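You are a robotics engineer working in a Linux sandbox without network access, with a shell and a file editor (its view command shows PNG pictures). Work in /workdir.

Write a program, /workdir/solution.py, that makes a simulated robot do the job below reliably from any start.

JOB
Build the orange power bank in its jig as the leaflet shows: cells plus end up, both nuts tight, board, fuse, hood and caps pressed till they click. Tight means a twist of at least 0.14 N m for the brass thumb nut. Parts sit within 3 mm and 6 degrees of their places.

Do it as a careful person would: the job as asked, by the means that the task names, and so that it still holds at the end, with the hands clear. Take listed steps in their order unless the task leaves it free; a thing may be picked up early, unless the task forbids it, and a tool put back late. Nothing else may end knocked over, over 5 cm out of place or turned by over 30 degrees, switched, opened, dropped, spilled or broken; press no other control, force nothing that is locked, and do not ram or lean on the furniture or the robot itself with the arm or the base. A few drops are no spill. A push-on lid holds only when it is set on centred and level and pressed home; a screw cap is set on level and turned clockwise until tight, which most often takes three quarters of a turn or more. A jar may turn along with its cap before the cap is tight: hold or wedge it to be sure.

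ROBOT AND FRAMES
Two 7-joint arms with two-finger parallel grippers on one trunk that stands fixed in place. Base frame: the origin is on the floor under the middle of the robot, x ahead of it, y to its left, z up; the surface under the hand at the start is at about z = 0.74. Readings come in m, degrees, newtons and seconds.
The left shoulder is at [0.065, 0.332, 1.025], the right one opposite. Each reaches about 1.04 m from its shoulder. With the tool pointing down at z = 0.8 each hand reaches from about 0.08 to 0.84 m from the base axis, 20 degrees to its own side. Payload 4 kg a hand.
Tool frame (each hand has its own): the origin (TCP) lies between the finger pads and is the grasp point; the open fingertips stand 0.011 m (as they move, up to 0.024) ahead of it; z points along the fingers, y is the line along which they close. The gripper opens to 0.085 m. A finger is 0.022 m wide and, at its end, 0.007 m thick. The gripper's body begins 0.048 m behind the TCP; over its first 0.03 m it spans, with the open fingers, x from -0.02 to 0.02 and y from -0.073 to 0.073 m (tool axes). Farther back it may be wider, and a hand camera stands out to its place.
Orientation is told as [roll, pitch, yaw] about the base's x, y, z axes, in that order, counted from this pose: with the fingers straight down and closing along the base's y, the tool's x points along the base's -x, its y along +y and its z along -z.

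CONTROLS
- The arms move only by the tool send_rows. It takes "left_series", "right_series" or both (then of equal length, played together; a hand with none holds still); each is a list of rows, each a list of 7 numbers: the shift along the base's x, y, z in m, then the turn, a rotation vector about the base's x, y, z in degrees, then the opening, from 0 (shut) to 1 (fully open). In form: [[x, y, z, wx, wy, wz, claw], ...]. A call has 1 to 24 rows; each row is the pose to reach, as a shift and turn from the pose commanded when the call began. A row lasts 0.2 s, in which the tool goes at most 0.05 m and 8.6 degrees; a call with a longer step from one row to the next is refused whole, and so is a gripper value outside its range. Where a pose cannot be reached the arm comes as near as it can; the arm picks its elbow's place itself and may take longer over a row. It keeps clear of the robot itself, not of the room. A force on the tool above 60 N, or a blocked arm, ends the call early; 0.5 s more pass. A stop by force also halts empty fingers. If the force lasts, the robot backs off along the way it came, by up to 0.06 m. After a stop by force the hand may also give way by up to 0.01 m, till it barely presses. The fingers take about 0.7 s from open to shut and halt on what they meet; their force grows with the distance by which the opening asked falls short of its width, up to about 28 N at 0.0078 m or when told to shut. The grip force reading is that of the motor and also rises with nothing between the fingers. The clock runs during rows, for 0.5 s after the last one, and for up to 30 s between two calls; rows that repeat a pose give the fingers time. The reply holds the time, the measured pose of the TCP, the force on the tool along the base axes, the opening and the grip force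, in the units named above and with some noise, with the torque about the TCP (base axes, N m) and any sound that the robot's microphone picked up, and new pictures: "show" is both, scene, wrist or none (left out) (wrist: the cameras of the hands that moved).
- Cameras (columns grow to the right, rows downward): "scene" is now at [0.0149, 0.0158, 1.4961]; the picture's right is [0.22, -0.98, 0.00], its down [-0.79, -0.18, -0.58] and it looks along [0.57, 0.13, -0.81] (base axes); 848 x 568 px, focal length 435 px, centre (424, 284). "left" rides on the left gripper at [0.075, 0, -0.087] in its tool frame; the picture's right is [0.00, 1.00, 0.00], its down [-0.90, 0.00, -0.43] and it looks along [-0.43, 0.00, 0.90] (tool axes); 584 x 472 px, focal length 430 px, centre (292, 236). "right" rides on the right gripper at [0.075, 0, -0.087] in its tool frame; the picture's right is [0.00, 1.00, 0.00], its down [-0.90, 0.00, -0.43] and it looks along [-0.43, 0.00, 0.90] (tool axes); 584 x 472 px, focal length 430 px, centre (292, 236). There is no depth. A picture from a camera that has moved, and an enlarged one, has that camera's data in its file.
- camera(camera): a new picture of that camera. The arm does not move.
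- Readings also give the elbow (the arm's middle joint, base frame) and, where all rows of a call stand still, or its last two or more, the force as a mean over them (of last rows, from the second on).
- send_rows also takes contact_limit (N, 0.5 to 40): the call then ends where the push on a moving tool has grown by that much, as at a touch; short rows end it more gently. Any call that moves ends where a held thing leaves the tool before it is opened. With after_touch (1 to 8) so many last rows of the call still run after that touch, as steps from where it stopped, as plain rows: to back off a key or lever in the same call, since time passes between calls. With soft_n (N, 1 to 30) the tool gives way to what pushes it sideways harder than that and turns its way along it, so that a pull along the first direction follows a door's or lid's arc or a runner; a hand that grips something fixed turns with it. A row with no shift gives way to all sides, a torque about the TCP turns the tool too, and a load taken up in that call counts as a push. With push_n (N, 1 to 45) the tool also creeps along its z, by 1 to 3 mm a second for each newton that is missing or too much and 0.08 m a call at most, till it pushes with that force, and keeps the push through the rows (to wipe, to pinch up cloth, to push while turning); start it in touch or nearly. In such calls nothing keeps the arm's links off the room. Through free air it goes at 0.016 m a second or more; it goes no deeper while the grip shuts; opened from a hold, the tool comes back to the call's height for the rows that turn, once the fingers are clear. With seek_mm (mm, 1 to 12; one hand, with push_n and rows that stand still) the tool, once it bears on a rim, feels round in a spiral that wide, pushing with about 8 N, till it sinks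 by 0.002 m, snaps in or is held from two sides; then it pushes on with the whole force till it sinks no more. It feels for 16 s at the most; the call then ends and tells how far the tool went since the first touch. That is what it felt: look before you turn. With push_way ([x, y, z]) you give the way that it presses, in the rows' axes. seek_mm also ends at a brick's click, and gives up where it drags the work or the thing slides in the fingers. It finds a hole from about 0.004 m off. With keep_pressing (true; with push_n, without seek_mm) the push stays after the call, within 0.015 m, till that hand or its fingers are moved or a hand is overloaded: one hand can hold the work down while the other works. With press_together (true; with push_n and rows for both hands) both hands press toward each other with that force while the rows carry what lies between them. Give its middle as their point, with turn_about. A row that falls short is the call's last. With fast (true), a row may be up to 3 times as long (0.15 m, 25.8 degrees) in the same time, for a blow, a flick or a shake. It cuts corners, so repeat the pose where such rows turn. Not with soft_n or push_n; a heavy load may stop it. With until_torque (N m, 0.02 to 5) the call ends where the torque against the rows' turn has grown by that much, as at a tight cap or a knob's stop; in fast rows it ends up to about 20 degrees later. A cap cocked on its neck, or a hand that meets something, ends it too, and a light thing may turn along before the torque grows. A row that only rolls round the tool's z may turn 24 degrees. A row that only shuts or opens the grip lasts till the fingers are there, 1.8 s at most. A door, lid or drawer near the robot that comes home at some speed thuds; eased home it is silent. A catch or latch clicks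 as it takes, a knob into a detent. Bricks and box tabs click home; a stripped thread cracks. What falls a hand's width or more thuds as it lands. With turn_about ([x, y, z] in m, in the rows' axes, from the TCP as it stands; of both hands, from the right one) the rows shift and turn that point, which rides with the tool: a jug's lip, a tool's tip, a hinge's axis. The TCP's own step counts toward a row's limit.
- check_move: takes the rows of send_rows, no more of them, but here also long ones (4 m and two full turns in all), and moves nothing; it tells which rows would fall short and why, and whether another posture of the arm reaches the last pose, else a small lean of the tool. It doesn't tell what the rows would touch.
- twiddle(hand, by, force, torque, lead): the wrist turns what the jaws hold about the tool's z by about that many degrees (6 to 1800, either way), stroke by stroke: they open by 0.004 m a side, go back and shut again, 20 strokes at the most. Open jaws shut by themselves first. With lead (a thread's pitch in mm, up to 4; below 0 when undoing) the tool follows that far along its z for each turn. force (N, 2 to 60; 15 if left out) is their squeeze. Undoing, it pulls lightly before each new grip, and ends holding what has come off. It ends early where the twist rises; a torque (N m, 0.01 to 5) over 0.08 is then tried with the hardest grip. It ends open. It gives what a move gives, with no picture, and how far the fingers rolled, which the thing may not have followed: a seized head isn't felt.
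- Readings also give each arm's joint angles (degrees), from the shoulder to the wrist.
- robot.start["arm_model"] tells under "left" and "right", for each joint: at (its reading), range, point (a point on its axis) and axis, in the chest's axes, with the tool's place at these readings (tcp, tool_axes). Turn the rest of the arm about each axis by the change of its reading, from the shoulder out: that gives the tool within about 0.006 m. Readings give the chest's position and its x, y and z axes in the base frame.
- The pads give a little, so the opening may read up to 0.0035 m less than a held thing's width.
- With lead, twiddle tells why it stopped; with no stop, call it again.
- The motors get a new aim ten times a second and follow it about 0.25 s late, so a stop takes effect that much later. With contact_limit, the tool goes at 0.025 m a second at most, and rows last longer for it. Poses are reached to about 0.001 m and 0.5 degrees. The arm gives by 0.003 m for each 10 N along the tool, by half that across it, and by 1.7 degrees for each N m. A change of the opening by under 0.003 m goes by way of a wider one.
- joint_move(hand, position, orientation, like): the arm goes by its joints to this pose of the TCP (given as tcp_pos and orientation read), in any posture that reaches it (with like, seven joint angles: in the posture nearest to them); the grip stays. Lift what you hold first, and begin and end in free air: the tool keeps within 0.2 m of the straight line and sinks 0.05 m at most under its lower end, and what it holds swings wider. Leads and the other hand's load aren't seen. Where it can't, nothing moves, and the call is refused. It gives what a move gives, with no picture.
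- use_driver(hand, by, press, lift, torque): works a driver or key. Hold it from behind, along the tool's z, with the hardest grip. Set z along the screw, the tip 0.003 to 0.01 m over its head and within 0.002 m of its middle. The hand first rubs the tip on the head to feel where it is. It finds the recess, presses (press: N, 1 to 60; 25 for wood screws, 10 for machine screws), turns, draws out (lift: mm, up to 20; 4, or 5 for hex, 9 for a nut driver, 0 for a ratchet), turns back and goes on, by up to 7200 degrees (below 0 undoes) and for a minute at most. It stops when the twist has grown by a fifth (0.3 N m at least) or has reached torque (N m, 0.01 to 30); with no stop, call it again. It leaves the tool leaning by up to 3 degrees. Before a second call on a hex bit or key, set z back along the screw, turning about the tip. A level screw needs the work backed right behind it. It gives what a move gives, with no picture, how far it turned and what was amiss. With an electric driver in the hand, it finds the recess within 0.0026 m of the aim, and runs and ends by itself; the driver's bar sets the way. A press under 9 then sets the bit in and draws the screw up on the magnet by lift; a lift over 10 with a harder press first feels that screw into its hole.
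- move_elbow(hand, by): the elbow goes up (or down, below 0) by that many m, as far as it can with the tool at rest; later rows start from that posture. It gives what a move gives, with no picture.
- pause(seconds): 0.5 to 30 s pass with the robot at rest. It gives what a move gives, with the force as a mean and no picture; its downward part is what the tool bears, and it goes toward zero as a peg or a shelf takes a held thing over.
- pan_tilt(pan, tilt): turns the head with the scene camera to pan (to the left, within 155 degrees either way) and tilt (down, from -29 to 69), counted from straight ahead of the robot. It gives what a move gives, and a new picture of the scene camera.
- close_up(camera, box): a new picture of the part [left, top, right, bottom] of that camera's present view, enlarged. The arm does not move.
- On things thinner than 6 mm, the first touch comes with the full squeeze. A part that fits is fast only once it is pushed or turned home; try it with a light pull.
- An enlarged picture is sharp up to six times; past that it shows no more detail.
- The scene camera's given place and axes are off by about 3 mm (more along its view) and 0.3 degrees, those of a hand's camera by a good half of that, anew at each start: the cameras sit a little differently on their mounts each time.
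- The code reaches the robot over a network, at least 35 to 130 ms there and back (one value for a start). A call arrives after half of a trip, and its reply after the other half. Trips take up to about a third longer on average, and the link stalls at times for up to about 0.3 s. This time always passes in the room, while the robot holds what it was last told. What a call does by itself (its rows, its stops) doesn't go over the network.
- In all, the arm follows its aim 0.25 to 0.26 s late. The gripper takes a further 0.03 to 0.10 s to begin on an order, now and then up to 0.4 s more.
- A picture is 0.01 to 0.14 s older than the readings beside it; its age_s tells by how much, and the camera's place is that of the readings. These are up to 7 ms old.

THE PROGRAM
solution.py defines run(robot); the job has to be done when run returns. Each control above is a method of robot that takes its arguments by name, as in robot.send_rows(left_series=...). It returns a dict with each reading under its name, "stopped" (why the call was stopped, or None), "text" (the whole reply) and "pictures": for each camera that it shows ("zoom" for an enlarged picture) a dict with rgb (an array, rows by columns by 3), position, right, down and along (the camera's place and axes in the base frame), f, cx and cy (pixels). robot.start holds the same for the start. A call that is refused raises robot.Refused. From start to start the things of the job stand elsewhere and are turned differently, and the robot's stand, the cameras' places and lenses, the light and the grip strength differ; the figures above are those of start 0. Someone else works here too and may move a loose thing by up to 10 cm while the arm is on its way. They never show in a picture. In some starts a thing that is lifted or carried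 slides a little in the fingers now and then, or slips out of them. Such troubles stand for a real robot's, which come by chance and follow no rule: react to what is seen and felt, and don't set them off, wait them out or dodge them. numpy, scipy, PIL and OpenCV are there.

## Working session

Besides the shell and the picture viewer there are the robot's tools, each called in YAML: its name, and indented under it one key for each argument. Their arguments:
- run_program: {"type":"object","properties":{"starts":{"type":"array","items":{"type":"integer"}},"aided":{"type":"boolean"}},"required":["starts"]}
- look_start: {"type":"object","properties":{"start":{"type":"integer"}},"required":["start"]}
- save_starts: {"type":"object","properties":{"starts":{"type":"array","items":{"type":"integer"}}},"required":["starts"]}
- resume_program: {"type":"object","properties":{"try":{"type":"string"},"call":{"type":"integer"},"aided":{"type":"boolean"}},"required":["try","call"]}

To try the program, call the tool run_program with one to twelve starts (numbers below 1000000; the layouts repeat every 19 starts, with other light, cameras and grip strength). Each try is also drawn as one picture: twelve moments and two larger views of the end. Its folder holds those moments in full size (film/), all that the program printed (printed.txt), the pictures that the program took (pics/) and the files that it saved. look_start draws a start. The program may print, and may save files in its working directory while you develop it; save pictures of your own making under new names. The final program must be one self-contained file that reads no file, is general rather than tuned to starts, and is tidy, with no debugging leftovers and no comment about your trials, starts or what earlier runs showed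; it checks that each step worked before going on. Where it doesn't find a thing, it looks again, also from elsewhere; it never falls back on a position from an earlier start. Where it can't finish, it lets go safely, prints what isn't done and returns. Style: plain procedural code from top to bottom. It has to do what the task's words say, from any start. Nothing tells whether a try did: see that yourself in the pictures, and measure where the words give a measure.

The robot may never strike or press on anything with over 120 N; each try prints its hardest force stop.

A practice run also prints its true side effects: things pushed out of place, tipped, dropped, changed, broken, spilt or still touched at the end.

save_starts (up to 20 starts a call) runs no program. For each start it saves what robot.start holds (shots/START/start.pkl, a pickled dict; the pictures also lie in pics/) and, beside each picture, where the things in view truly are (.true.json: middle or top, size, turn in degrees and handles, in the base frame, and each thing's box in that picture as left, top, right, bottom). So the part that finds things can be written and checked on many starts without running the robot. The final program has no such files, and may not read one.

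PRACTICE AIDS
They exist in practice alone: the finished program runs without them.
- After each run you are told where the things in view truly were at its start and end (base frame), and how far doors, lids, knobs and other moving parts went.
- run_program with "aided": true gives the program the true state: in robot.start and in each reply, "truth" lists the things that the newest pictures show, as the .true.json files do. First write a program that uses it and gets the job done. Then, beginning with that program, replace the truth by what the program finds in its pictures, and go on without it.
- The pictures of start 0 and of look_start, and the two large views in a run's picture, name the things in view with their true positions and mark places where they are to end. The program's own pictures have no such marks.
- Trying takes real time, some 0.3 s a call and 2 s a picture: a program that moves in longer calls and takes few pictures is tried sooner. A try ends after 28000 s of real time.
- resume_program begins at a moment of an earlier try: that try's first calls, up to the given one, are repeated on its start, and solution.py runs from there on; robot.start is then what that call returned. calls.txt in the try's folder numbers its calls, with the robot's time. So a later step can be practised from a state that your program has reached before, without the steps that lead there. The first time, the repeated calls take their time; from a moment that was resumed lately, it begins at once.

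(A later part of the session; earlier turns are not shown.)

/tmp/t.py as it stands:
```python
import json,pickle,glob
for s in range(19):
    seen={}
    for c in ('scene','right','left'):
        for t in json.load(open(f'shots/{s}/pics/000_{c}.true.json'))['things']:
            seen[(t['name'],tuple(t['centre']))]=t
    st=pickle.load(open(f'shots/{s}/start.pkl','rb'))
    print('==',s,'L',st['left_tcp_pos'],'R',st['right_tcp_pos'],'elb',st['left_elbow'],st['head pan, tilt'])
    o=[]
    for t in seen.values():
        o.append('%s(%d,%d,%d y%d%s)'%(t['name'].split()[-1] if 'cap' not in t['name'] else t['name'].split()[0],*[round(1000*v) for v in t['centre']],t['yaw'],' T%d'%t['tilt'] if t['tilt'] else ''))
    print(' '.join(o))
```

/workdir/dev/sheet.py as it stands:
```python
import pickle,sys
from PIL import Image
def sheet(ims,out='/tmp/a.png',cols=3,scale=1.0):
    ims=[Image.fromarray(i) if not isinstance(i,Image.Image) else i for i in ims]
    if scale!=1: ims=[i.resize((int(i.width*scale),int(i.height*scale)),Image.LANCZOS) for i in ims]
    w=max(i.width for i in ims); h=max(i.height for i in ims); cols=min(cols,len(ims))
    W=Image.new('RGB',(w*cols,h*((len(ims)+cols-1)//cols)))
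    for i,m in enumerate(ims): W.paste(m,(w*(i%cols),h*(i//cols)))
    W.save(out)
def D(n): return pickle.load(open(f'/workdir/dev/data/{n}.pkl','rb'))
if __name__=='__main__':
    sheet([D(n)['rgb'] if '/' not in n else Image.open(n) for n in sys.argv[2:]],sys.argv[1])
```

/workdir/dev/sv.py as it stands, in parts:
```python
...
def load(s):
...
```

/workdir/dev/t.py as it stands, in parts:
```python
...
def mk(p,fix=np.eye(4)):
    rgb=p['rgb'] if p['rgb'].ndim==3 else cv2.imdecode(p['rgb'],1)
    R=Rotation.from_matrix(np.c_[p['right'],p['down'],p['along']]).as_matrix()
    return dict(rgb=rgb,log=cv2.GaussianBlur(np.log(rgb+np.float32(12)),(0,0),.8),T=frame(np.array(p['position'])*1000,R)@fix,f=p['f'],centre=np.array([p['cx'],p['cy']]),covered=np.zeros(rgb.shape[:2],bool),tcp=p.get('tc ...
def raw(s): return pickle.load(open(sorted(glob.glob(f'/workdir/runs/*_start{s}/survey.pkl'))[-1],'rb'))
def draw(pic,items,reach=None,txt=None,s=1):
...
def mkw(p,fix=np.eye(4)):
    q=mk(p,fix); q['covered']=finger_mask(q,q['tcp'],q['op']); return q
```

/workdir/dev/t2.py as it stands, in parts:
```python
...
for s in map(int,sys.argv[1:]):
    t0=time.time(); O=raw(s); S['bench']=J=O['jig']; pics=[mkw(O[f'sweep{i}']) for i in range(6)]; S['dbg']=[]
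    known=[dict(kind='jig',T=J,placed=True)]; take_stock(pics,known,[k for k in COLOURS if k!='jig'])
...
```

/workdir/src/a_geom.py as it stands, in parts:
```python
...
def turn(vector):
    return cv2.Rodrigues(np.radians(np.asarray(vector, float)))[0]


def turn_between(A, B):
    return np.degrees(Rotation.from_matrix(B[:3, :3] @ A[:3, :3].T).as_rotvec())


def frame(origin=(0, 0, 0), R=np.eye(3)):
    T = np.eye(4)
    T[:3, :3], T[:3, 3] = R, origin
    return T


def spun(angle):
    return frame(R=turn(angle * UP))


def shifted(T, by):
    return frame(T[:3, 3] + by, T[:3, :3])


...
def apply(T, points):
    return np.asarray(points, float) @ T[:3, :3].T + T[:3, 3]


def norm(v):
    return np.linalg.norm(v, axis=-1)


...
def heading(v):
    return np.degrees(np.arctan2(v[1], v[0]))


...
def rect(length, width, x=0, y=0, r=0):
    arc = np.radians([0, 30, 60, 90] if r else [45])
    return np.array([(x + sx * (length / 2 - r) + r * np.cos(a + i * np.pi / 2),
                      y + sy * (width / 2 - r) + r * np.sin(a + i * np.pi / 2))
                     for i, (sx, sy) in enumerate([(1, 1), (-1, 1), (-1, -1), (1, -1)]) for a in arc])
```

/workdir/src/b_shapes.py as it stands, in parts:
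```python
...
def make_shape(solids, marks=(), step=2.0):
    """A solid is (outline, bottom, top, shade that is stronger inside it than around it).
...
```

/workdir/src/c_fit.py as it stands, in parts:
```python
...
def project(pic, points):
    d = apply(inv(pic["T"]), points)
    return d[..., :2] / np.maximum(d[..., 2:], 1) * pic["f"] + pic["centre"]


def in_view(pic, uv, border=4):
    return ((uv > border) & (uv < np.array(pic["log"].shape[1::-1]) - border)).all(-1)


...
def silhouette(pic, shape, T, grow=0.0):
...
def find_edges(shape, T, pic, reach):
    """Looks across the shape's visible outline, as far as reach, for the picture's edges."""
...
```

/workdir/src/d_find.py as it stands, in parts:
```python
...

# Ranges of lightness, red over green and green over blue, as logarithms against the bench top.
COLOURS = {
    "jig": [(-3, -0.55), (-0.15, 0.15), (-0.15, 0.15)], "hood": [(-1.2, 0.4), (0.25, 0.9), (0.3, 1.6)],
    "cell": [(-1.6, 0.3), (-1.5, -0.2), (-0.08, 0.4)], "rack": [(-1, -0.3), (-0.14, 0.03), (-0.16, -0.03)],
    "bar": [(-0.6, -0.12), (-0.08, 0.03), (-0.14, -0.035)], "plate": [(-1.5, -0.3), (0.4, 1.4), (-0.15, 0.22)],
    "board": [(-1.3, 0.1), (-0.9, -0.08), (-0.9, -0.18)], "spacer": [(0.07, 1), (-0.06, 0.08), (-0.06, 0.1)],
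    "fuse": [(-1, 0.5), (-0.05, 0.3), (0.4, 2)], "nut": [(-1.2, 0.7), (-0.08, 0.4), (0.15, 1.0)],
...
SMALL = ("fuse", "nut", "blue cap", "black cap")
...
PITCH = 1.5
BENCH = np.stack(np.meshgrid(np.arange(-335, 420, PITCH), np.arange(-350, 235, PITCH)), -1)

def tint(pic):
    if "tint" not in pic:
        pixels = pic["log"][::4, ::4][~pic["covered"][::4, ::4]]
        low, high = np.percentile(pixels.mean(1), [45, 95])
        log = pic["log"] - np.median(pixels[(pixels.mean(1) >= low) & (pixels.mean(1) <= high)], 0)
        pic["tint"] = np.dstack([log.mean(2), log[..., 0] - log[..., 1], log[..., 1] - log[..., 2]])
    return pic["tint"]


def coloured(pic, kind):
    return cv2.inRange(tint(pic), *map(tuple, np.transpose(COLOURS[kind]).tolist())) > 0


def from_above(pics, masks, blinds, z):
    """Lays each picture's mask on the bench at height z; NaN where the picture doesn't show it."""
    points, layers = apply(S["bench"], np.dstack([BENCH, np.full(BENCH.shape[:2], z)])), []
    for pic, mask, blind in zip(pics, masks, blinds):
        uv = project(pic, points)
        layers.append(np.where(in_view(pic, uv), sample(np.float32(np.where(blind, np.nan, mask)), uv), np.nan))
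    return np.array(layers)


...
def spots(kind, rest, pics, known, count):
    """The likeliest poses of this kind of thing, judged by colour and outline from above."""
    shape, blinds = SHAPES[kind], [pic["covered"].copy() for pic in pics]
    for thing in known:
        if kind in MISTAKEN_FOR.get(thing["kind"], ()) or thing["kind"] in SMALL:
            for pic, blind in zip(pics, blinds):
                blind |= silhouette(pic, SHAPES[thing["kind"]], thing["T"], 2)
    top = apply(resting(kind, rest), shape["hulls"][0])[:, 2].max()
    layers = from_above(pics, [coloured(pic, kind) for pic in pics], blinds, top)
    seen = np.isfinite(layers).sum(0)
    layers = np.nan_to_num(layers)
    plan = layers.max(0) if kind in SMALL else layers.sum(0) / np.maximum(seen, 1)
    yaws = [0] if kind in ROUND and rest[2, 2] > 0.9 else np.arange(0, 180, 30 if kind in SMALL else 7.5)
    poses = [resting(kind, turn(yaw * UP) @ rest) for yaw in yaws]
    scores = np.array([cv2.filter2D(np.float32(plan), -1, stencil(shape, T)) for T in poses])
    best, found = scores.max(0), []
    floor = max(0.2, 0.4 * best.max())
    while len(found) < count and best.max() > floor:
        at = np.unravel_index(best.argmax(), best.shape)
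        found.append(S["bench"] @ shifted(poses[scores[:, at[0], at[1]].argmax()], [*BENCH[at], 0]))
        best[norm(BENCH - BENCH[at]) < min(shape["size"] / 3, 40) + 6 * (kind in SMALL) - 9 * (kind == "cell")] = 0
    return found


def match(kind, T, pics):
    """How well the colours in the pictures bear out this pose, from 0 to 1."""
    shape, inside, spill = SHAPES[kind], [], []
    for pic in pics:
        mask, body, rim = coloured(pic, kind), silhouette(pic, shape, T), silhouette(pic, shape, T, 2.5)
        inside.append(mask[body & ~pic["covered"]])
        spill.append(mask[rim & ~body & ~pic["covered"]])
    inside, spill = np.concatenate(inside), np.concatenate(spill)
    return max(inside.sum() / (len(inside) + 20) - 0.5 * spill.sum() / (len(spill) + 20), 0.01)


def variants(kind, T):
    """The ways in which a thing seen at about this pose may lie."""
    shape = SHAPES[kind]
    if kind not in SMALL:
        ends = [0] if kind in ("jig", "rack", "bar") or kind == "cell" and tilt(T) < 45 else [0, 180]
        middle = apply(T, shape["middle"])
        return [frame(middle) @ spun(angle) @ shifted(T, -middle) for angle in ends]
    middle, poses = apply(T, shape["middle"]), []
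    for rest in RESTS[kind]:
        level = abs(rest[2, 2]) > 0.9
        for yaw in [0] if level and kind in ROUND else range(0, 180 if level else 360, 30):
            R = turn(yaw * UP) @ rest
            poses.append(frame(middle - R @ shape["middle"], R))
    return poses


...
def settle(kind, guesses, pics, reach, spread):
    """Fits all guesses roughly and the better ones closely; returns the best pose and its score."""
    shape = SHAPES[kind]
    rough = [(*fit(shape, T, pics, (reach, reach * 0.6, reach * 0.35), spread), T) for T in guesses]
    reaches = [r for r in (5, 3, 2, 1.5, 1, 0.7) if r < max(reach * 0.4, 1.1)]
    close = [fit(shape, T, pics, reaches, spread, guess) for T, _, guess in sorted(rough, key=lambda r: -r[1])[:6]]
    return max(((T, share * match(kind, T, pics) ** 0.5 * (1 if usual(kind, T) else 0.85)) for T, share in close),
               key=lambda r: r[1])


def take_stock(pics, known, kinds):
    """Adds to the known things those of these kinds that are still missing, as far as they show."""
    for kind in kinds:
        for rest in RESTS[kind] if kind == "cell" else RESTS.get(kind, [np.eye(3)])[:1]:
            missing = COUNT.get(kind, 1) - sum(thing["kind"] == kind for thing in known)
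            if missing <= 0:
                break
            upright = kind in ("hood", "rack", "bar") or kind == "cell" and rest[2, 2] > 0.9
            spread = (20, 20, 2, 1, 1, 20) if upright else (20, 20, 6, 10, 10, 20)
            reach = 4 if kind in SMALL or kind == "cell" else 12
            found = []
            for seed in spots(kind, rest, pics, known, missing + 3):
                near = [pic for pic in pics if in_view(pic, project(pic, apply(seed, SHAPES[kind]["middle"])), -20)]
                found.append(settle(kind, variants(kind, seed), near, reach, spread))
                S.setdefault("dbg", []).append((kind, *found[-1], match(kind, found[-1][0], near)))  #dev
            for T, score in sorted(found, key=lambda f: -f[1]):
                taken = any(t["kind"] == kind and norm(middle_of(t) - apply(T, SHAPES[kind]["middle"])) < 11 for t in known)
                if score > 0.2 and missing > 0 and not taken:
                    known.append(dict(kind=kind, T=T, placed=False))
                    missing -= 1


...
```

```bash
cd /workdir/src; python - <<'E'
s=open('d_find.py').read()
a=s.index('def match('); b=s.index('def variants(')
s=s[:a]+'''def match(kind, T, pics):
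    """How well the colours in the pictures bear out this pose, from 0 to 1."""
    shape, shared, joint = SHAPES[kind], 0, 30
    for pic in pics:
        mask, body, rim = coloured(pic, kind), silhouette(pic, shape, T), silhouette(pic, shape, T, 4)
        shared += (mask & body & ~pic["covered"]).sum()
        joint += ((mask & rim | body) & ~pic["covered"]).sum()
    return shared / joint


'''+s[b:]
s=s.replace("match(kind, T, pics) ** 0.5","match(kind, T, pics)").replace("score > 0.2","score > 0.12")
open('d_find.py','w').write(s)
E
cd ../dev; cat > t3.py <<'E'
from t import *
ims=[]
for s in map(int,sys.argv[1:]):
    O=raw(s); S['bench']=J=O['jig']; pics=[mkw(O[f'sweep{i}']) for i in range(6)]; S['dbg']=[]
    known=[dict(kind='jig',T=J,placed=True)]; take_stock(pics,known,[k for k in COLOURS if k!='jig'])
    for k,T,a,m in S['dbg']:
        if k in SMALL:
            X=apply(T,SHAPES[k]['middle']); vis=[p for p in pics if in_view(p,project(p,X),-20)] or pics
            p=min(vis,key=lambda p:norm(project(p,X)-[292,200])); u,v=np.int32(project(p,X)*3)
            im=np.pad(draw(p,[(k,T)],s=3),((200,200),(200,200),(0,0)))[max(0,v+130):v+270,max(0,u+130):u+270].copy()
            if im.shape[:2]!=(140,140): continue
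            ok=any(T is x['T'] for x in known); cv2.putText(im,f'{s} {k[:3]} {len(vis)}v',(2,14),0,.5,(0,255,0) if ok else (255,60,60),1); cv2.putText(im,f'{a:.2f} {m:.2f}',(2,135),0,.5,(255,255,0),1); ims.append(im)
sheet(ims,cols=13)
E
python t3.py 19 20 22 24 26
```

```text
(no output)
```

View /tmp/a.png

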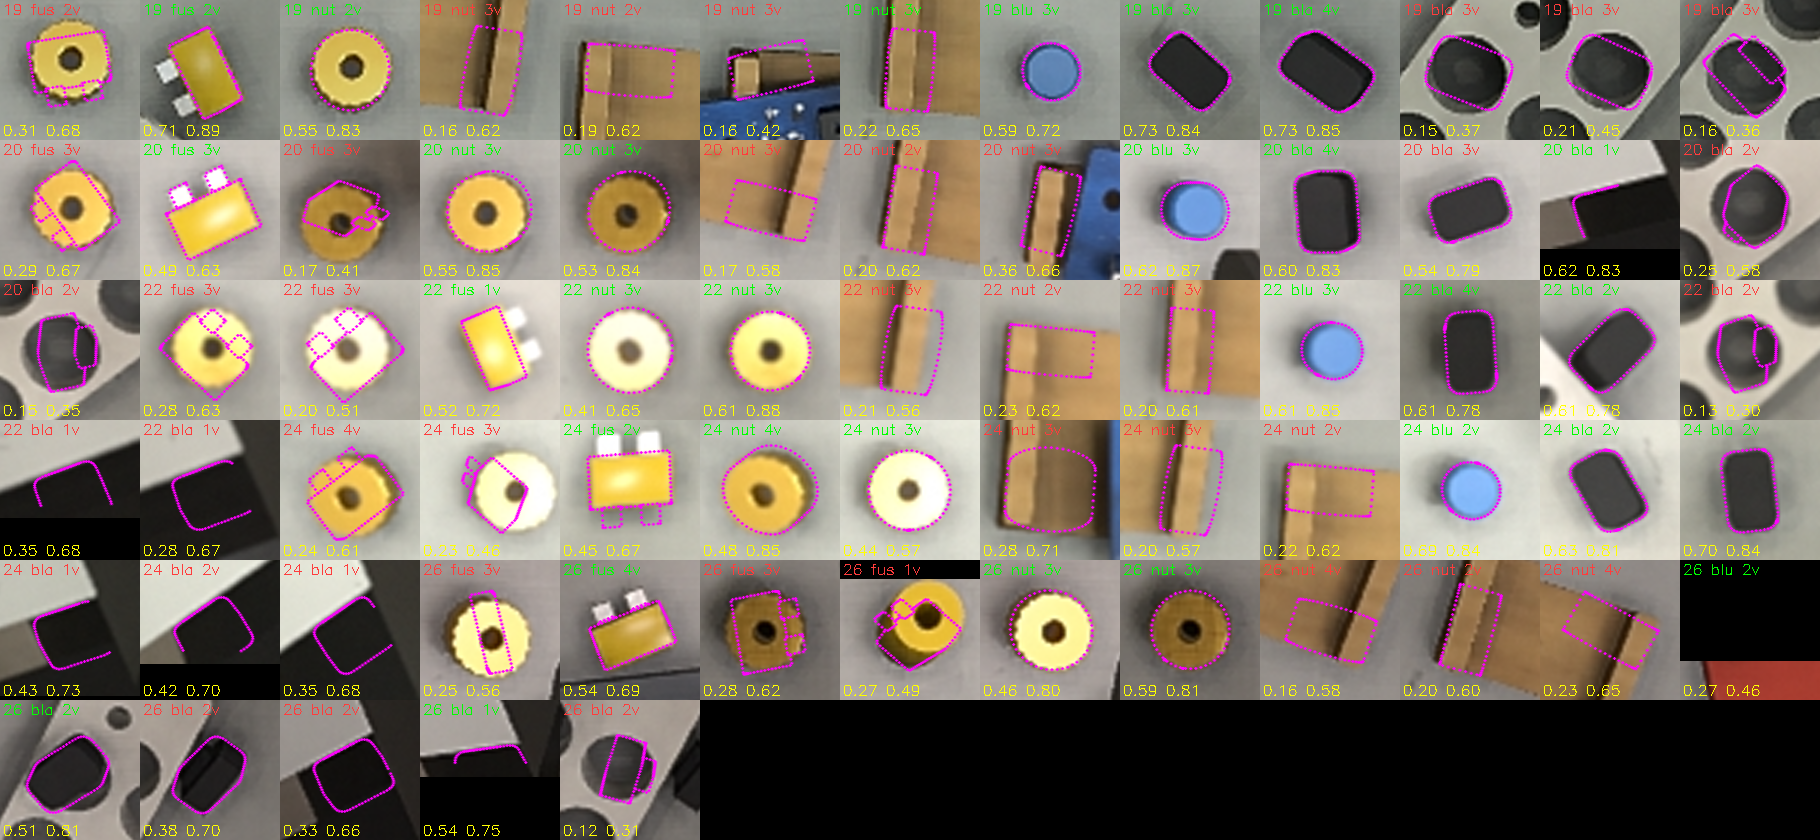

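```bash
cd /workdir/src; python - <<'E'
s=open('d_find.py').read()
a=s.index('# Ranges of'); b=s.index('COUNT =')
s=s[:a]+'''# Ranges of lightness and saturation (logarithms against the bench top) and of hue.
COLOURS = {
    "jig": [(-3, -0.55), (0, 0.17), (0, 360)], "hood": [(-1.2, 0.4), (0.45, 2), (75, 97)],
    "cell": [(-1.6, 0.3), (0.2, 2), (175, 218)], "rack": [(-1, -0.3), (0.035, 0.2), (240, 320)],
    "bar": [(-0.6, -0.12), (0.035, 0.16), (250, 320)], "plate": [(-1.5, -0.3), (0.4, 2), (15, 48)],
    "board": [(-1.3, 0.1), (0.2, 2), (240, 288)], "spacer": [(0.07, 1), (0, 0.11), (0, 360)],
    "nut": [(-1.2, 0.7), (0.15, 1.1), (96, 135)], "fuse": [(-1, 0.5), (0.35, 2), (99, 130)],
    "blue cap": [(-1.1, 0.3), (0.22, 2), (238, 280)], "black cap": [(-3, -0.85), (0, 0.17), (0, 360)]}
'''+s[b:]
a=s.index('        pic["tint"] = np.dstack'); b=s.index('def from_above')
s=s[:a]+'''        red, green = log[..., 0] - log[..., 1], log[..., 1] - log[..., 2]
        pic["tint"] = np.dstack([log.mean(2), np.hypot(red, green), (np.degrees(np.arctan2(green, red)) + 30) % 360])
    return pic["tint"]


def coloured(pic, kind):
    if kind not in pic:
        pic[kind] = cv2.inRange(tint(pic), *map(tuple, np.transpose(COLOURS[kind]).tolist())) > 0
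        if kind == "nut":
            pic[kind] |= tint(pic)[..., 0] > 0.33
    return pic[kind]


'''+s[b:]
s=s.replace('''    plan = layers.max(0) if kind in SMALL else layers.sum(0) / np.maximum(seen, 1)
''','''    for layer in layers if kind in SMALL else ():
        _, label, stats, _ = cv2.connectedComponentsWithStats(np.uint8(layer > 0.5))
        layer[stats[label, cv2.CC_STAT_AREA] * PITCH ** 2 > 1300] = 0
    plan = layers.max(0) if kind in SMALL else layers.sum(0) / np.maximum(seen, 1)
''').replace("np.arange(-350, 235, PITCH)","np.arange(-315, 235, PITCH)")
s=s.replace('''                taken = any(t["kind"] == kind and norm''','''                taken = any(t["kind"] in (kind, *SMALL) and norm''')
s+='''def calibrate(pics, jig, jig_is_known):
    """Finds how the hand's camera sits on its mount, and the jig's pose, from the cell pockets."""
    pockets = make_shape([(rect(1, 1), 0, 1, None)], SHAPES["jig"]["marks"])
    loose = np.array([1, 1, 1, 0, 0, 1]) * (not jig_is_known)

    def nudge(x):
        return frame(x[:3], turn(x[3:6]))

    def misfit(x):
        parts = [((project({**pic, "T": pic["T"] @ nudge(x)}, apply(jig @ nudge(x[6:12] * loose), pockets["point"][e["index"]]))
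                   - e["uv"]) * e["normal"]).sum(1) / e["scale"] + x[12] for pic, e in found]
        weight = np.concatenate([e["weight"] / e["length"] for _, e in found])
        return np.r_[np.concatenate(parts) * np.sqrt(weight), 0.02 * x]

    x = np.zeros(13)
    for reach in (4, 3, 2, 1.5, 1, 0.7, 0.5):
        found = [(pic, e) for pic in pics
                 if (e := find_edges(pockets, jig @ nudge(x[6:12] * loose), {**pic, "T": pic["T"] @ nudge(x)}, reach))]
        result = least_squares(misfit, x, loss="cauchy", f_scale=reach / 4)
        x = result.x
    S["cal"] = x  #dev
    return nudge(x), jig @ nudge(x[6:12] * loose), np.percentile(np.abs(result.fun), 70)


'''
open('d_find.py','w').write(s)
E
cd ../dev; cat > t4.py <<'E'
from t import *
for s in map(int,sys.argv[1:]):
    t0=time.time(); O=raw(s); J=O['jig']; S['bench']=frame([565,205,740],turn([0,0,-90])); S['dbg']=[]
    known=[]; take_stock([mk(O['scene_zoom'])],known,['jig']); T=known[0]['T']; T=frame([*T[:2,3],740],turn(UP*(-90+(heading(T[:,0])+180)%180-90)))
    e0=T[:3,3]-J[:3,3]; sc=[round(d[2],2) for d in S['dbg']]
    pics=[mkw(O[f'cal{i}']) for i in range(4)]
    T,q=fit(SHAPES['jig'],T,pics,(10,6,4,2),(20,20,10,.01,.01,10)); e1=T[:3,3]-J[:3,3]
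    L,T,r=calibrate(pics,T,False); xl=S['cal']
    rp=[mkw(O[f'rcal{i}']) for i in range(4) if f'rcal{i}' in O]; Rr,_,r2=calibrate(rp,T,True)
    print(s,sc,e0[:2].round(),e1.round(),f'{q:.2f}',T[:3,3]-J[:3,3],f'{heading(T[:,0]):.2f} r={r:.2f} {r2:.2f}',xl[:6].round(1),S['cal'][:6].round(1),f'{time.time()-t0:.0f}s',flush=True)
    pickle.dump((L,Rr,T),open(f'/workdir/dev/sv/cal{s}.pkl','wb'))
E
cat > par.sh <<'E'
export OMP_NUM_THREADS=1 OPENBLAS_NUM_THREADS=1; (python $1 19 21 23 25 27 29 31 33 35 37 > /tmp/o1 2>&1 & python $1 20 22 24 26 28 30 32 34 36 >/tmp/o2 2>&1; wait); sort -s -n -k1,1 /tmp/o1 /tmp/o2 | tr -d "'"
E
mkdir -p sv; bash par.sh t4.py
```

```text
19 [np.float64(0.7), np.float64(0.02), np.float64(0.08), np.float64(0.09)] [5. 2.] [-0. -0. -1.] 0.71 [-0.35 -0.25 -0.01] -89.97 r=0.08 0.44 [-0.5 -1.8  1.8 -0.7  0.2  0.1] [ 0.3 -0.6  1.3 -0.3  0.1  0. ] 3s
20 [np.float64(0.68), np.float64(0.09), np.float64(0.02), np.float64(0.09)] [4. 4.] [ 0. -1. -2.] 0.61 [-0.25 -0.57 -1.97] -89.85 r=0.13 0.22 [-1.7 -0.1  3.3 -0.2  0.2 -0. ] [-0.1 -4.   4.9 -0.7  0.5  0.1] 2s
21 [np.float64(0.7), np.float64(0.09), np.float64(0.02), np.float64(0.06)] [11.  3.] [ 6. -0.  1.] 0.27 [-0.93 -0.22 -0.02] -90.06 r=0.08 0.17 [-0.5 -0.2 -1.8 -0.5  0.2 -0.1] [ 1.1  1.9  2.  -0.1 -0.1 -0.2] 3s
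22 [np.float64(0.7), np.float64(0.02), np.float64(0.09), np.float64(0.09)] [11. -3.] [ 7. -0.  0.] 0.27 [ 6.73 -0.7  18.69] -90.11 r=0.08 0.06 [  0.5   1.3 -21.5  -0.3  -0.1   0. ] [ 16.5 -12.5  -4.6  -3.3  -4.3   1.2] 4s
23 [np.float64(0.71), np.float64(0.02), np.float64(0.09), np.float64(0.08)] [10. -1.] [ 7. -0.  1.] 0.29 [ 6.51  0.14 16.59] -89.98 r=0.07 0.06 [ -0.3   0.9 -18.4  -0.3   0.1  -0.2] [ 10.2 -18.4  -5.3  -4.9  -2.8   0.4] 5s
24 [np.float64(0.68), np.float64(0.02), np.float64(0.09), np.float64(0.1)] [2. 2.] [-1.  1. -2.] 0.56 [-0.8  -0.36 -0.27] -90.02 r=0.10 0.31 [ 0.9 -0.8 -1.1 -0.5  0.1  0. ] [0.7 7.7 0.7 1.5 0.1 0.2] 3s
25 [np.float64(0.7), np.float64(0.05), np.float64(0.02), np.float64(0.07)] [2. 6.] [ 1. -1.  5.] 0.40 [-0.7  -0.52 -2.47] -90.04 r=0.10 0.16 [-2.3 -3.7  2.5 -0.4 -0.2 -0. ] [1.3 2.1 4.9 0.7 0.1 0.2] 3s
26 [np.float64(0.72), np.float64(0.07), np.float64(0.08), np.float64(0.11)] [7. 2.] [-1.  1. -1.] 0.57 [-0.41  0.16 -0.57] -90.07 r=0.09 0.39 [ 0.4 -1.2 -1.1 -0.2  0.2 -0. ] [ 0.7 -7.4 -2.5 -1.7 -0.5  0.1] 3s
27 [np.float64(0.69), np.float64(0.09), np.float64(0.02), np.float64(0.06)] [2. 2.] [-1. -0. -3.] 0.71 [-0.89 -0.11 -0.57] -90.13 r=0.10 0.39 [ 0.3 -0.8 -1.1 -0.5 -0.1 -0. ] [-2.8  2.6 -2.8  0.6 -0.  -0. ] 2s
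28 [np.float64(0.74), np.float64(0.09), np.float64(0.04), np.float64(0.09)] [ 9. -3.] [ 4. -1.  1.] 0.31 [-0.8  -0.43 -0.26] -89.88 r=0.13 0.46 [-1.8  1.   0.  -0.5  0.3 -0.4] [ 1.3 -5.9 -2.8 -1.4 -0.4 -0.1] 3s
29 [np.float64(0.72), np.float64(0.11), np.float64(0.03), np.float64(0.1)] [ 8. -0.] [-0. -1. -3.] 0.62 [-0.38 -0.59 -2.06] -89.97 r=0.18 0.69 [-3.4 -1.8  0.6 -0.7  0.7 -0.1] [-0.6  0.4  6.9  0.5  0.1 -0.1] 3s
30 [np.float64(0.71), np.float64(0.06), np.float64(0.02), np.float64(0.07)] [5. 5.] [-1.  0.  1.] 0.70 [-0.79 -0.2  -0.9 ] -90.11 r=0.09 0.65 [ 0.5 -1.1  2.3 -0.1  0.   0.2] [-1.3  2.7 -0.4  0.5  0.  -0.1] 3s
31 [np.float64(0.69), np.float64(0.02), np.float64(0.09), np.float64(0.07)] [4. 3.] [-1.  0.  3.] 0.61 [-0.85 -0.33 -0.56] -90.18 r=0.09 0.43 [ 0.8 -3.5  2.9 -0.5 -0.   0.1] [-0.6  4.   2.9  0.9  0.4  0.2] 3s
32 [np.float64(0.71), np.float64(0.02), np.float64(0.09), np.float64(0.08)] [1. 5.] [-1. -1. -1.] 0.51 [-0.88  0.14 -2.  ] -90.01 r=0.08 0.44 [-1.8 -1.3  2.4 -0.2 -0.   0.1] [-0.4  6.6 -1.   1.4  0.   0. ] 3s
33 [np.float64(0.68), np.float64(0.1), np.float64(0.02), np.float64(0.1)] [9. 8.] [7. 4. 2.] 0.28 [5.01 5.73 9.53] -88.57 r=0.10 0.03 [-0.8 10.1 -3.6  2.5  0.2 -1.7] [-24.   -3.4  -1.3  -1.3   6.4  -0. ] 5s
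34 [np.float64(0.71), np.float64(0.02), np.float64(0.09), np.float64(0.07)] [9. 3.] [5. 0. 6.] 0.31 [-0.71 -0.12 -0.22] -90.04 r=0.08 0.35 [-0.5 -0.7  0.9 -0.4  0.   0.1] [-0.7  5.4 -3.7  0.9  0.3  0. ] 3s
35 [np.float64(0.67), np.float64(0.06), np.float64(0.09), np.float64(0.12)] [ 9. 11.] [ 7. 10.  0.] 0.23 [ 6.86  8.75 -2.99] -88.87 r=0.04 0.03 [-2.2  2.5 -0.4  1.1  0.9 -1. ] [ -0.4 -16.4   0.1  -4.1   0.9  -0.2] 3s
36 [np.float64(0.69), np.float64(0.02), np.float64(0.1), np.float64(0.07)] [3. 5.] [ 0. -0.  1.] 0.71 [ 0.06 -0.53 -1.17] -89.98 r=0.10 0.43 [ 0.3 -2.   2.1 -0.3  0.   0. ] [ 1.1 -1.6  0.1 -0.7 -0.2 -0.2] 3s
37 [np.float64(0.71), np.float64(0.02), np.float64(0.09), np.float64(0.07)] [5. 6.] [-1.  1.  3.] 0.47 [-0.39 -0.29 -1.02] -90.01 r=0.08 0.44 [ 1.8 -4.4 -0.2 -0.4 -0.1  0.1] [-0.5 -4.  -3.  -1.  -0.3  0. ] 2s
```

```bash
cd /workdir/dev; cat > t5.py <<'E'
from t import *
s=int(sys.argv[1]); O=raw(s); L,R,T=pickle.load(open(f'sv/cal{s}.pkl','rb'))
ims=[draw(mkw(O[f'cal{i}'],L),[('jig',T)],.5) for i in range(4)]+[draw(mkw(O[f'rcal{i}'],R),[('jig',T)],.5) for i in range(4)]
for im in ims: im[:]=(255*(im/255)**.7).astype(np.uint8)
sheet(ims,cols=4,scale=.8); print([O[k]['age_s'] for k in O if 'cal' in k])
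E
python t5.py 29
```

```text
[0.101, 0.107, 0.114, 0.107, 0.114, 0.087, 0.108, 0.097]
```

View /tmp/a.png

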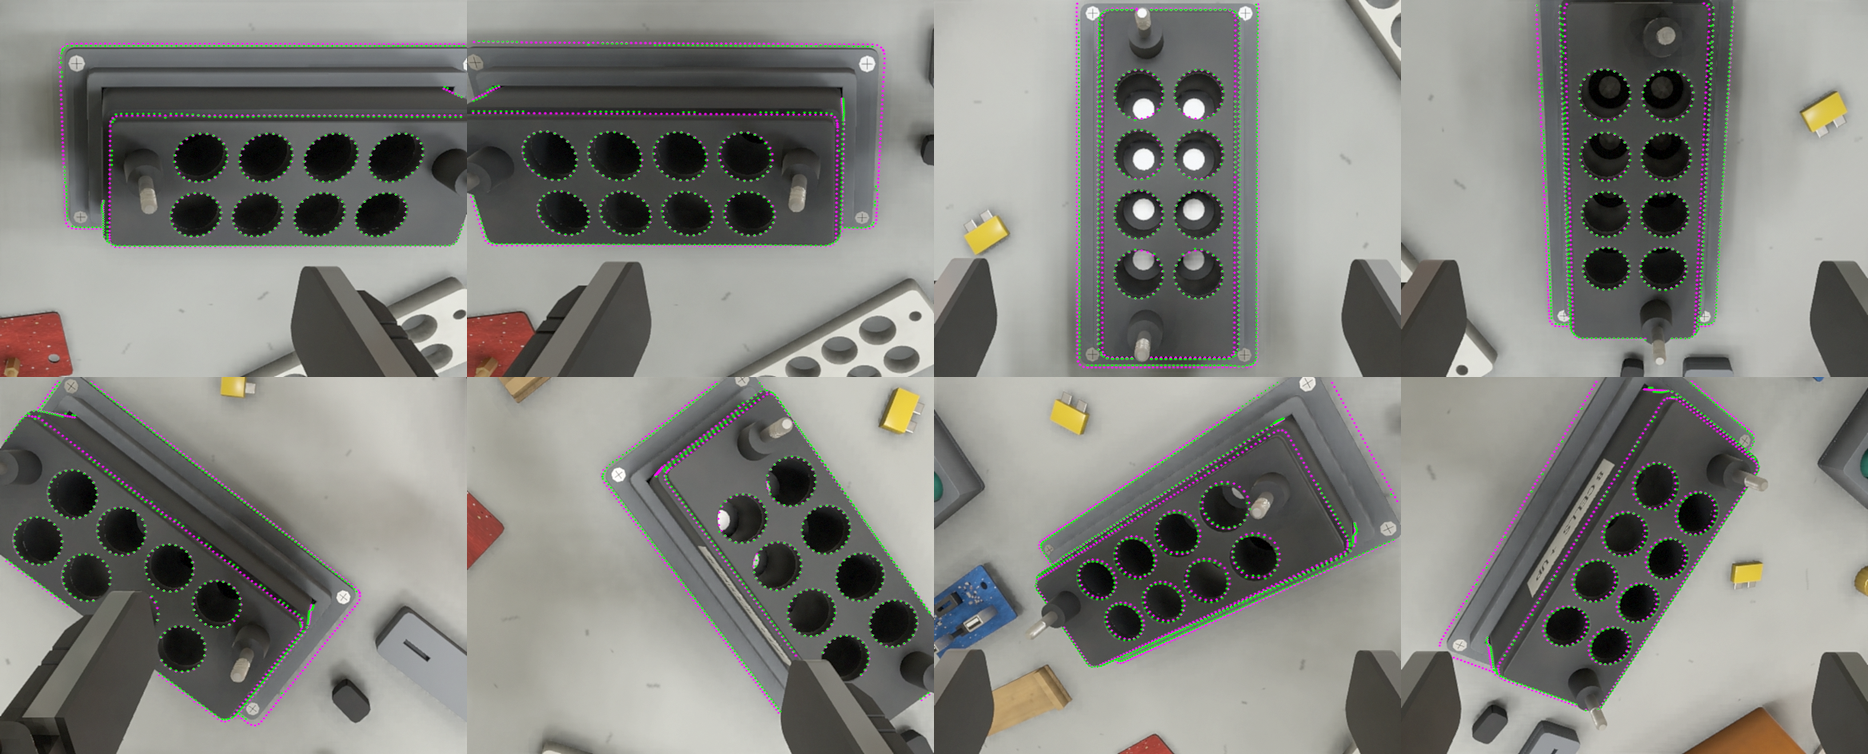

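```bash
cd /workdir/dev; cat > t5.py <<'E'
from t import *
pk=make_shape([(rect(1, 1), 0, 1, None)], SHAPES["jig"]["marks"])
for s in (29,30,19):
  O=raw(s); L,R,T=pickle.load(open(f'sv/cal{s}.pkl','rb'))
  for k in O:
    if 'cal' not in k: continue
    p=mkw(O[k]); A=p['tcp']@MOUNT; T1,q=fit(pk,O['jig'],[p],(3,2,1,.7,.5,.5)); e=find_edges(pk,T1,p,.5)
    print(s,k,'moved',(p['T'][:3,3]-A[:3,3]).round(1),turn_between(A,p['T']).round(2),'res',np.percentile(np.abs(e['error']-np.median(e['error'])),70).round(2),'bias',np.median(e['error']).round(2),'off(cam)',(p['T'][:3,:3].T@(apply(T1,[0,0,48])-apply(O['jig'],[0,0,48]))).round(1))
E
python t5.py; cat ../runs/024_start29/calls.txt | sed -n 1,22p | cut -c1-150
```

```text
29 cal0 moved [-0.  -0.  -0.4] [-0.01 -0.2   0.03] res 0.05 bias 0.0 off(cam) [ 1.3 -1.3  2.1]
29 cal1 moved [0.5 0.8 0.2] [ 0.03 -0.06  0.09] res 0.06 bias 0.02 off(cam) [ 1.  -1.4  1.4]
29 cal2 moved [-1.  -0.1 -0.3] [ 0.05 -0.03  0.04] res 0.12 bias -0.05 off(cam) [ 1.5 -1.5  0.7]
29 cal3 moved [-0.2 -0.1  0.2] [ 0.02 -0.1   0.02] res 0.09 bias -0.03 off(cam) [ 0.7 -0.6  0.9]
29 rcal0 moved [-0.3  0.5 -0.2] [ 0.01 -0.14 -0.  ] res 0.07 bias 0.0 off(cam) [-0.   1.8 -4.6]
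29 rcal1 moved [-0.2  0.5 -0.2] [ 0.   -0.14  0.04] res 0.07 bias 0.01 off(cam) [-0.   2.  -4.9]
29 rcal2 moved [-0.2  0.1 -0. ] [ 0.02 -0.17  0.08] res 0.09 bias 0.04 off(cam) [ 0.4  2.1 -4.5]
29 rcal3 moved [-0.3  0.6 -0.2] [ 0.04 -0.09  0.03] res 0.07 bias 0.04 off(cam) [-0.1  1.5 -5. ]
30 cal0 moved [-0.2  0.6  0.1] [-0.05 -0.04  0.04] res 0.05 bias -0.03 off(cam) [-0.5  1.1 -1.6]
30 cal1 moved [-0.5  0.1  0.3] [-0.02 -0.09 -0.03] res 0.05 bias -0.01 off(cam) [-0.1  1.5 -1.7]
30 cal2 moved [-0.5  0.4  0.2] [ 0.04 -0.02  0.05] res 0.1 bias -0.06 off(cam) [ 0.3  0.6 -2.8]
30 cal3 moved [-0.4  0.4  0.3] [-0.01 -0.04  0.07] res 0.08 bias -0.06 off(cam) [-1.3  1.  -2.4]
30 rcal0 moved [ 0.7  0.5 -0.2] [ 0.04 -0.03  0.03] res 0.07 bias -0.01 off(cam) [ 0.5 -0.2  1.5]
30 rcal1 moved [ 0.4  0.4 -0.2] [-0.04 -0.05 -0.01] res 0.06 bias 0.01 off(cam) [ 0.7 -0.1  1.4]
30 rcal2 moved [ 0.   0.6 -0.5] [-0.04 -0.07 -0.01] res 0.08 bias 0.03 off(cam) [ 0.5 -0.3  1.9]
30 rcal3 moved [ 0.5  0.6 -0.5] [-0.02  0.01 -0.04] res 0.06 bias 0.03 off(cam) [ 0.7 -0.2  1.5]
19 cal0 moved [-0.  -0.3 -0. ] [ 0.12  0.04 -0.05] res 0.05 bias -0.06 off(cam) [-0.  -0.5 -1.6]
19 cal1 moved [ 0.2 -0.1  0.1] [ 0.02  0.03 -0.06] res 0.06 bias -0.05 off(cam) [-0.  -0.1 -1.9]
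19 cal2 moved [-0.4 -0.3 -0.7] [ 0.16  0.08 -0.09] res 0.17 bias -0.09 off(cam) [ 0.2 -0.9 -2.6]
19 cal3 moved [-0.  -0.1  0.1] [ 0.08  0.05 -0.06] res 0.1 bias -0.09 off(cam) [-0.5 -0.3 -2.5]
19 rcal0 moved [-0.5  0.4  0.3] [ 0.08 -0.04 -0.06] res 0.08 bias -0.01 off(cam) [-0.7  0.  -1.3]
19 rcal1 moved [-0.5 -0.2 -0.2] [ 0.11  0.01 -0.01] res 0.06 bias -0.01 off(cam) [-0.9 -0.1 -1.3]
19 rcal2 moved [-0.6 -0.1  0.1] [ 0.12  0.04 -0.06] res 0.08 bias 0.02 off(cam) [ 0.3  0.1 -1.6]
19 rcal3 moved [-0.3 -0.1 -0.3] [ 0.14  0.02 -0.01] res 0.06 bias 0.02 off(cam) [-1.  -1.2 -1.6]
1 7.5 s joint_move
2 9.1 s send_rows
3 17.1 s joint_move
4 18.3 s pan_tilt
5 18.5 s close_up
6 21.0 s send_rows
7 21.2 s close_up
8 23.8 s send_rows
9 23.9 s close_up
10 25.8 s send_rows
11 33.2 s joint_move
12 34.3 s send_rows
13 34.4 s close_up
14 35.5 s send_rows
15 47.6 s joint_move
16 48.6 s send_rows
17 48.8 s close_up
18 49.9 s send_rows
19 56.6 s joint_move
20 57.7 s send_rows
21 57.9 s camera
22 59.9 s send_rows
```

```bash
cd /workdir/dev; cat > t5.py <<'E'
from t import *
for s in (29,30,19,22,25):
  O=raw(s)
  for hand in('left','right'):
    P=[mk(p) for k,p in O.items() if isinstance(p,dict) and p['hand']==hand]
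    d=np.array([np.r_[(p['T']@inv(MOUNT))[:3,3]-p['tcp'][:3,3],turn_between(p['tcp']@MOUNT,p['T'])] for p in P])
    dt=np.array([np.r_[p['tcp'][:3,:3].T@x[:3],p['tcp'][:3,:3].T@x[3:]] for p,x in zip(P,d)])
    print(s,hand,'base',d.mean(0),d.std(0),'tool sd',dt.std(0))
for s in range(6):
    r=pickle.load(open(f'../shots/{s}/start.pkl','rb'))
    for h in('left','right'):
        A=frame(1000*np.array(r[h+'_tcp_pos']),Rotation.from_euler('xyz',r[h+'_orientation'],degrees=True).as_matrix()@DOWN); p=mk(r['pictures'][h])
        print(s,h,(p['T']@inv(MOUNT))[:3,3]-A[:3,3],turn_between(A@MOUNT,p['T']),r[h+'_orientation'],r['chest position'])
print(O['cal0']['position'],O['cal0']['right'])
E
python t5.py
```

```text
29 left base [-0.1  -0.15  0.19  0.01 -0.08  0.03] [0.29 0.29 0.32 0.04 0.05 0.04] tool sd [0.23 0.31 0.31 0.04 0.06 0.04]
29 right base [-0.02  0.41 -0.19  0.02 -0.14  0.04] [0.11 0.22 0.07 0.01 0.03 0.03] tool sd [0.24 0.21 0.1  0.09 0.05 0.03]
30 left base [-0.41  0.24  0.2  -0.   -0.05  0.  ] [0.19 0.21 0.29 0.03 0.04 0.04] tool sd [0.24 0.23 0.33 0.04 0.05 0.04]
30 right base [ 0.45  0.49 -0.4  -0.02 -0.03 -0.01] [0.21 0.1  0.17 0.03 0.03 0.03] tool sd [0.38 0.28 0.14 0.04 0.04 0.03]
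19 left base [-0.08 -0.01  0.21  0.1   0.02 -0.06] [0.24 0.24 0.37 0.05 0.05 0.03] tool sd [0.27 0.24 0.33 0.05 0.07 0.03]
19 right base [-0.46  0.22 -0.05  0.12  0.01 -0.04] [0.06 0.21 0.3  0.02 0.03 0.03] tool sd [0.34 0.27 0.27 0.06 0.07 0.02]
22 left base [ 0.16  0.1   0.25 -0.    0.05 -0.02] [0.2  0.14 0.34 0.04 0.05 0.03] tool sd [0.21 0.17 0.33 0.05 0.05 0.03]
22 right base [-0.45 -0.42 -0.24 -0.05  0.03 -0.02] [0.18 0.07 0.34 0.07 0.03 0.03] tool sd [0.24 0.59 0.31 0.08 0.04 0.03]
25 left base [ 0.05 -0.33  0.26 -0.01 -0.02  0.03] [0.22 0.2  0.18 0.03 0.04 0.04] tool sd [0.24 0.18 0.17 0.04 0.03 0.03]
25 right base [-0.49 -0.   -0.44 -0.01 -0.03  0.01] [0.13 0.18 0.23 0.03 0.03 0.02] tool sd [0.29 0.51 0.16 0.03 0.05 0.01]
0 left [0.4  0.27 0.28] [-0.05 -0.06  0.04] [0.0, 0.0, 0.0] [0.0, -0.0, 1.0248]
0 right [ 0.15 -0.46 -0.06] [-0.01 -0.03  0.05] [0.0, 0.0, 0.0] [0.0, -0.0, 1.0248]
1 left [-0.01 -0.24  0.07] [ 0.14 -0.06  0.03] [0.0, 0.0, 0.0] [-0.0001, -0.0001, 1.0247]
1 right [-0.7   0.27  0.08] [ 0.05 -0.06  0.04] [0.1, 0.0, 0.0] [-0.0001, -0.0001, 1.0247]
2 left [0.15 0.11 0.14] [-0.02 -0.03 -0.05] [0.0, 0.0, 0.0] [-0.0, 0.0, 1.0248]
2 right [ 0.05 -0.83 -0.06] [ 0.01 -0.03 -0.04] [0.0, 0.0, 0.0] [-0.0, 0.0, 1.0248]
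3 left [-0.12  0.74  0.28] [0.   0.01 0.03] [0.0, 0.0, 0.0] [0.0, 0.0, 1.025]
3 right [ 0.09 -0.06  0.08] [-0.03  0.04  0.03] [0.1, -0.1, 0.0] [0.0, 0.0, 1.025]
4 left [ 0.02 -0.09 -0.06] [-0.02  0.12 -0.14] [0.0, 0.0, 0.1] [-0.0, 0.0001, 1.025]
4 right [-0.34 -0.71 -0.01] [-0.07  0.16 -0.15] [0.1, 0.0, 0.1] [-0.0, 0.0001, 1.025]
5 left [-0.84  0.06  0.28] [ 0.11  0.09 -0.01] [0.0, 0.0, 0.0] [0.0001, 0.0, 1.0248]
5 right [-0.35  0.67 -0.63] [ 0.12  0.1  -0.01] [0.0, 0.0, 0.0] [0.0001, 0.0, 1.0248]
[0.63 0.23 0.97] [-0. -1. -0.]
```

```bash
cd /workdir/src; python - <<'E'
s=open('d_find.py').read()
a=s.index('def calibrate')
s=s[:a]+'''def calibrate(pics, jig, doubt):
    """Finds how a hand's camera sits on its mount, and the jig's pose, from the cell pockets."""
    pockets = make_shape([(rect(1, 1), 0, 1, None)], SHAPES["jig"]["marks"])
    starts = [shifted(jig, doubt * np.array([x, y, 0])) for x in (-1, 0, 1) for y in (-1, 0, 1)]
    jig = max((fit(pockets, T, pics, (6, 4, 3), (20, 20, 1, 0.01, 0.01, 5)) for T in starts), key=lambda r: r[1])[0]
    jig = frame([*jig[:2, 3], starts[0][2, 3]]) @ spun(heading(jig[:, 0]))
    spread = np.array([2, 2, 2, 0.2, 0.2, 0.2, 5, 5, 1, 1e-3, 1e-3, 2, 0.2])

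    def nudge(x):
        return frame(x[:3], turn(x[3:6]))

    def misfit(x):
        errors = []
        for pic, e in found:
            uv = project({**pic, "T": pic["T"] @ nudge(x)}, apply(jig @ nudge(x[6:]), pockets["point"][e["index"]]))
            error = ((uv - e["uv"]) * e["normal"]).sum(1) / e["scale"] + x[12]
            errors.append(error / np.hypot(1, 3 * error / reach) * np.sqrt(e["weight"] / e["length"]))
        return np.concatenate([*errors, x / spread])

    x = np.zeros(13)
    for reach in (4, 3, 2, 1.5, 1, 0.7):
        found = [(pic, e) for pic in pics
                 if (e := find_edges(pockets, jig @ nudge(x[6:]), {**pic, "T": pic["T"] @ nudge(x)}, reach))]
        x = least_squares(misfit, x, x_scale=spread).x
    S["cal"] = x  #dev
    pics = [{**pic, "T": pic["T"] @ nudge(x)} for pic in pics]
    return nudge(x), jig @ nudge(x[6:]), fit(pockets, jig @ nudge(x[6:]), pics, [1], [0.01] * 6)[1]


'''
open('d_find.py','w').write(s)
E
cd ../dev; python - <<'E'
import re
s=open('t4.py').read()
s=re.sub(r"    T,q=fit.*\n","",s).replace("calibrate(pics,T,False)","calibrate(pics,T,8)").replace("Rr,_,r2=calibrate(rp,T,True)","Rr,T2,r2=calibrate(rp,T,0)").replace("sc,e0[:2].round(),e1.round(),f'{q:.2f}',T[:3,3]-J[:3,3],","(T[:3,3]-J[:3,3]).round(1),(T2[:3,3]-J[:3,3]).round(1),")
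open('t4.py','w').write(s)
E
bash par.sh t4.py; python - <<'E'
import pickle
print([pickle.load(open(f'/workdir/shots/{s}/start.pkl','rb'))['left_tcp_pos'] for s in range(8)])
E
```

```text
19 [-0.3 -0.2  0.2] [-1.1 -0.1  0.3] -89.97 r=0.94 0.96 [-0.1  0.4  1.5 -0.1  0.1  0.1] [ 0.3  0.7  1.1 -0.1 -0.1 -0. ] 3s
20 [ 0.1 -0.6 -0.3] [-1.3 -1.2  0.4] -89.89 r=0.89 0.88 [-0.6  1.   1.6 -0.  -0.  -0. ] [ 0.8 -0.4  2.8  0.   0.2  0.1] 5s
21 [-0.9 -0.2 -0. ] [-0.7 -0.1  0.1] -90.07 r=0.95 0.95 [ 0.1  1.2 -1.7 -0.1  0.1 -0.1] [ 1.1  1.6  1.9 -0.1 -0.  -0.2] 3s
22 [-0.4 -0.3 -0.3] [-1.  -0.8 -0.5] -90.11 r=0.94 0.93 [-0.3  0.5 -1.5 -0.1 -0.   0. ] [-0.9 -0.7 -1.2  0.  -0.2 -0.1] 4s
23 [ 0.   0.5 -0.4] [ 0.4 -0.4 -0.5] -90.00 r=0.93 0.91 [-0.3  0.3 -0.3 -0.1  0.  -0.2] [-0.7  0.3 -0.3 -0.1 -0.2  0.1] 4s
24 [-0.8 -0.3 -0.2] [ 0.  -0.3 -0.2] -90.02 r=0.95 0.86 [ 1.1  0.8 -1.2 -0.1  0.1  0. ] [ 1.4  1.9  0.7 -0.   0.1  0.2] 4s
25 [-0.6 -0.5 -1.4] [-1.2 -0.7 -0.8] -90.06 r=0.93 0.89 [-2.5 -2.   1.5  0.  -0.1 -0. ] [ 1.3  0.2  2.9  0.   0.  -0. ] 5s
26 [-0.4  0.2 -0.4] [-0.4 -0.7 -0.9] -90.09 r=0.94 0.92 [ 0.9 -0.3 -1.2 -0.   0.1 -0. ] [-0.9 -0.9 -2.4 -0.1 -0.   0. ] 3s
27 [-0.9 -0.1 -0.5] [-0.3  0.5 -1. ] -90.12 r=0.95 0.95 [ 0.1  0.7 -1.2 -0.1 -0.  -0. ] [-2.  -0.6 -2.5 -0.  -0.2  0. ] 3s
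28 [-0.8 -0.4 -0.1] [-1.7 -0.9 -0.7] -89.98 r=0.92 0.91 [-0.9  2.4 -0.1 -0.1  0.1 -0.3] [-0.9 -0.1 -2.5  0.   0.  -0.1] 3s
29 [ 0.1 -0.5 -0.5] [-0.5 -0.1  0.5] -90.08 r=0.85 0.96 [-0.7  0.8 -0.9 -0.1  0.  -0. ] [ 0.  -1.3  4.2  0.1 -0.1 -0.1] 4s
30 [-0.7 -0.2 -0.4] [ 0.2  0.2 -0.6] -90.09 r=0.95 0.96 [ 0.5 -0.7  1.8  0.   0.   0.1] [-0.5 -0.3 -0.9 -0.  -0.  -0. ] 3s
31 [-0.8 -0.3 -0.2] [-0.7  0.2  0.1] -90.16 r=0.95 0.96 [ 0.7 -1.7  2.4  0.  -0.   0.1] [ 0.4  0.3  2.  -0.   0.1  0.1] 3s
32 [-0.8  0.2 -1.2] [ 0.3  0.2 -1.6] -90.01 r=0.95 0.94 [-1.6 -0.3  1.6  0.  -0.1  0.1] [ 0.7  0.5 -1.4 -0.1 -0.   0.1] 3s
33 [-0.9  0.2  0.3] [-0.2 -0.4  0.2] -89.68 r=0.92 0.94 [-0.5 -2.7 -1.4  0.1  0.1 -0.4] [ 0.8 -0.2 -0.6  0.1 -0.1  0. ] 3s
34 [-0.7 -0.1 -0.1] [ 0.1  0.4 -1. ] -90.02 r=0.95 0.95 [-0.4  0.5  0.7 -0.1  0.   0.1] [ 0.7  1.1 -3.2 -0.   0.   0. ] 3s
35 [-0.8 -0.3 -0.3] [-0.7  0.3 -0.7] -90.06 r=0.95 0.94 [ 0.1 -0.3 -1.1 -0.  -0.   0.1] [ 1.9 -0.  -2.1 -0.1  0.1 -0.2] 3s
36 [ 0.1 -0.5 -0.7] [-0.5 -1.3 -0.9] -89.99 r=0.94 0.95 [ 0.4 -0.7  1.6 -0.   0.   0. ] [ 0.2  1.6 -0.  -0.1  0.1 -0.1] 4s
37 [-0.4 -0.3 -0.7] [-0.7 -1.3 -1.3] -89.98 r=0.95 0.90 [ 1.4 -2.8 -0.5  0.1 -0.   0. ] [-0.8  0.2 -2.6 -0.  -0.1  0. ] 4s
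[[0.2737, 0.2579, 1.005], [0.4104, 0.4741, 1.1056], [0.2988, 0.3496, 1.0752], [0.3225, 0.3279, 1.0473], [0.3262, 0.324, 1.0275], [0.4868, 0.3955, 1.0184], [0.5007, 0.4149, 1.0199], [0.4881, 0.5065, 1.0165]]
```

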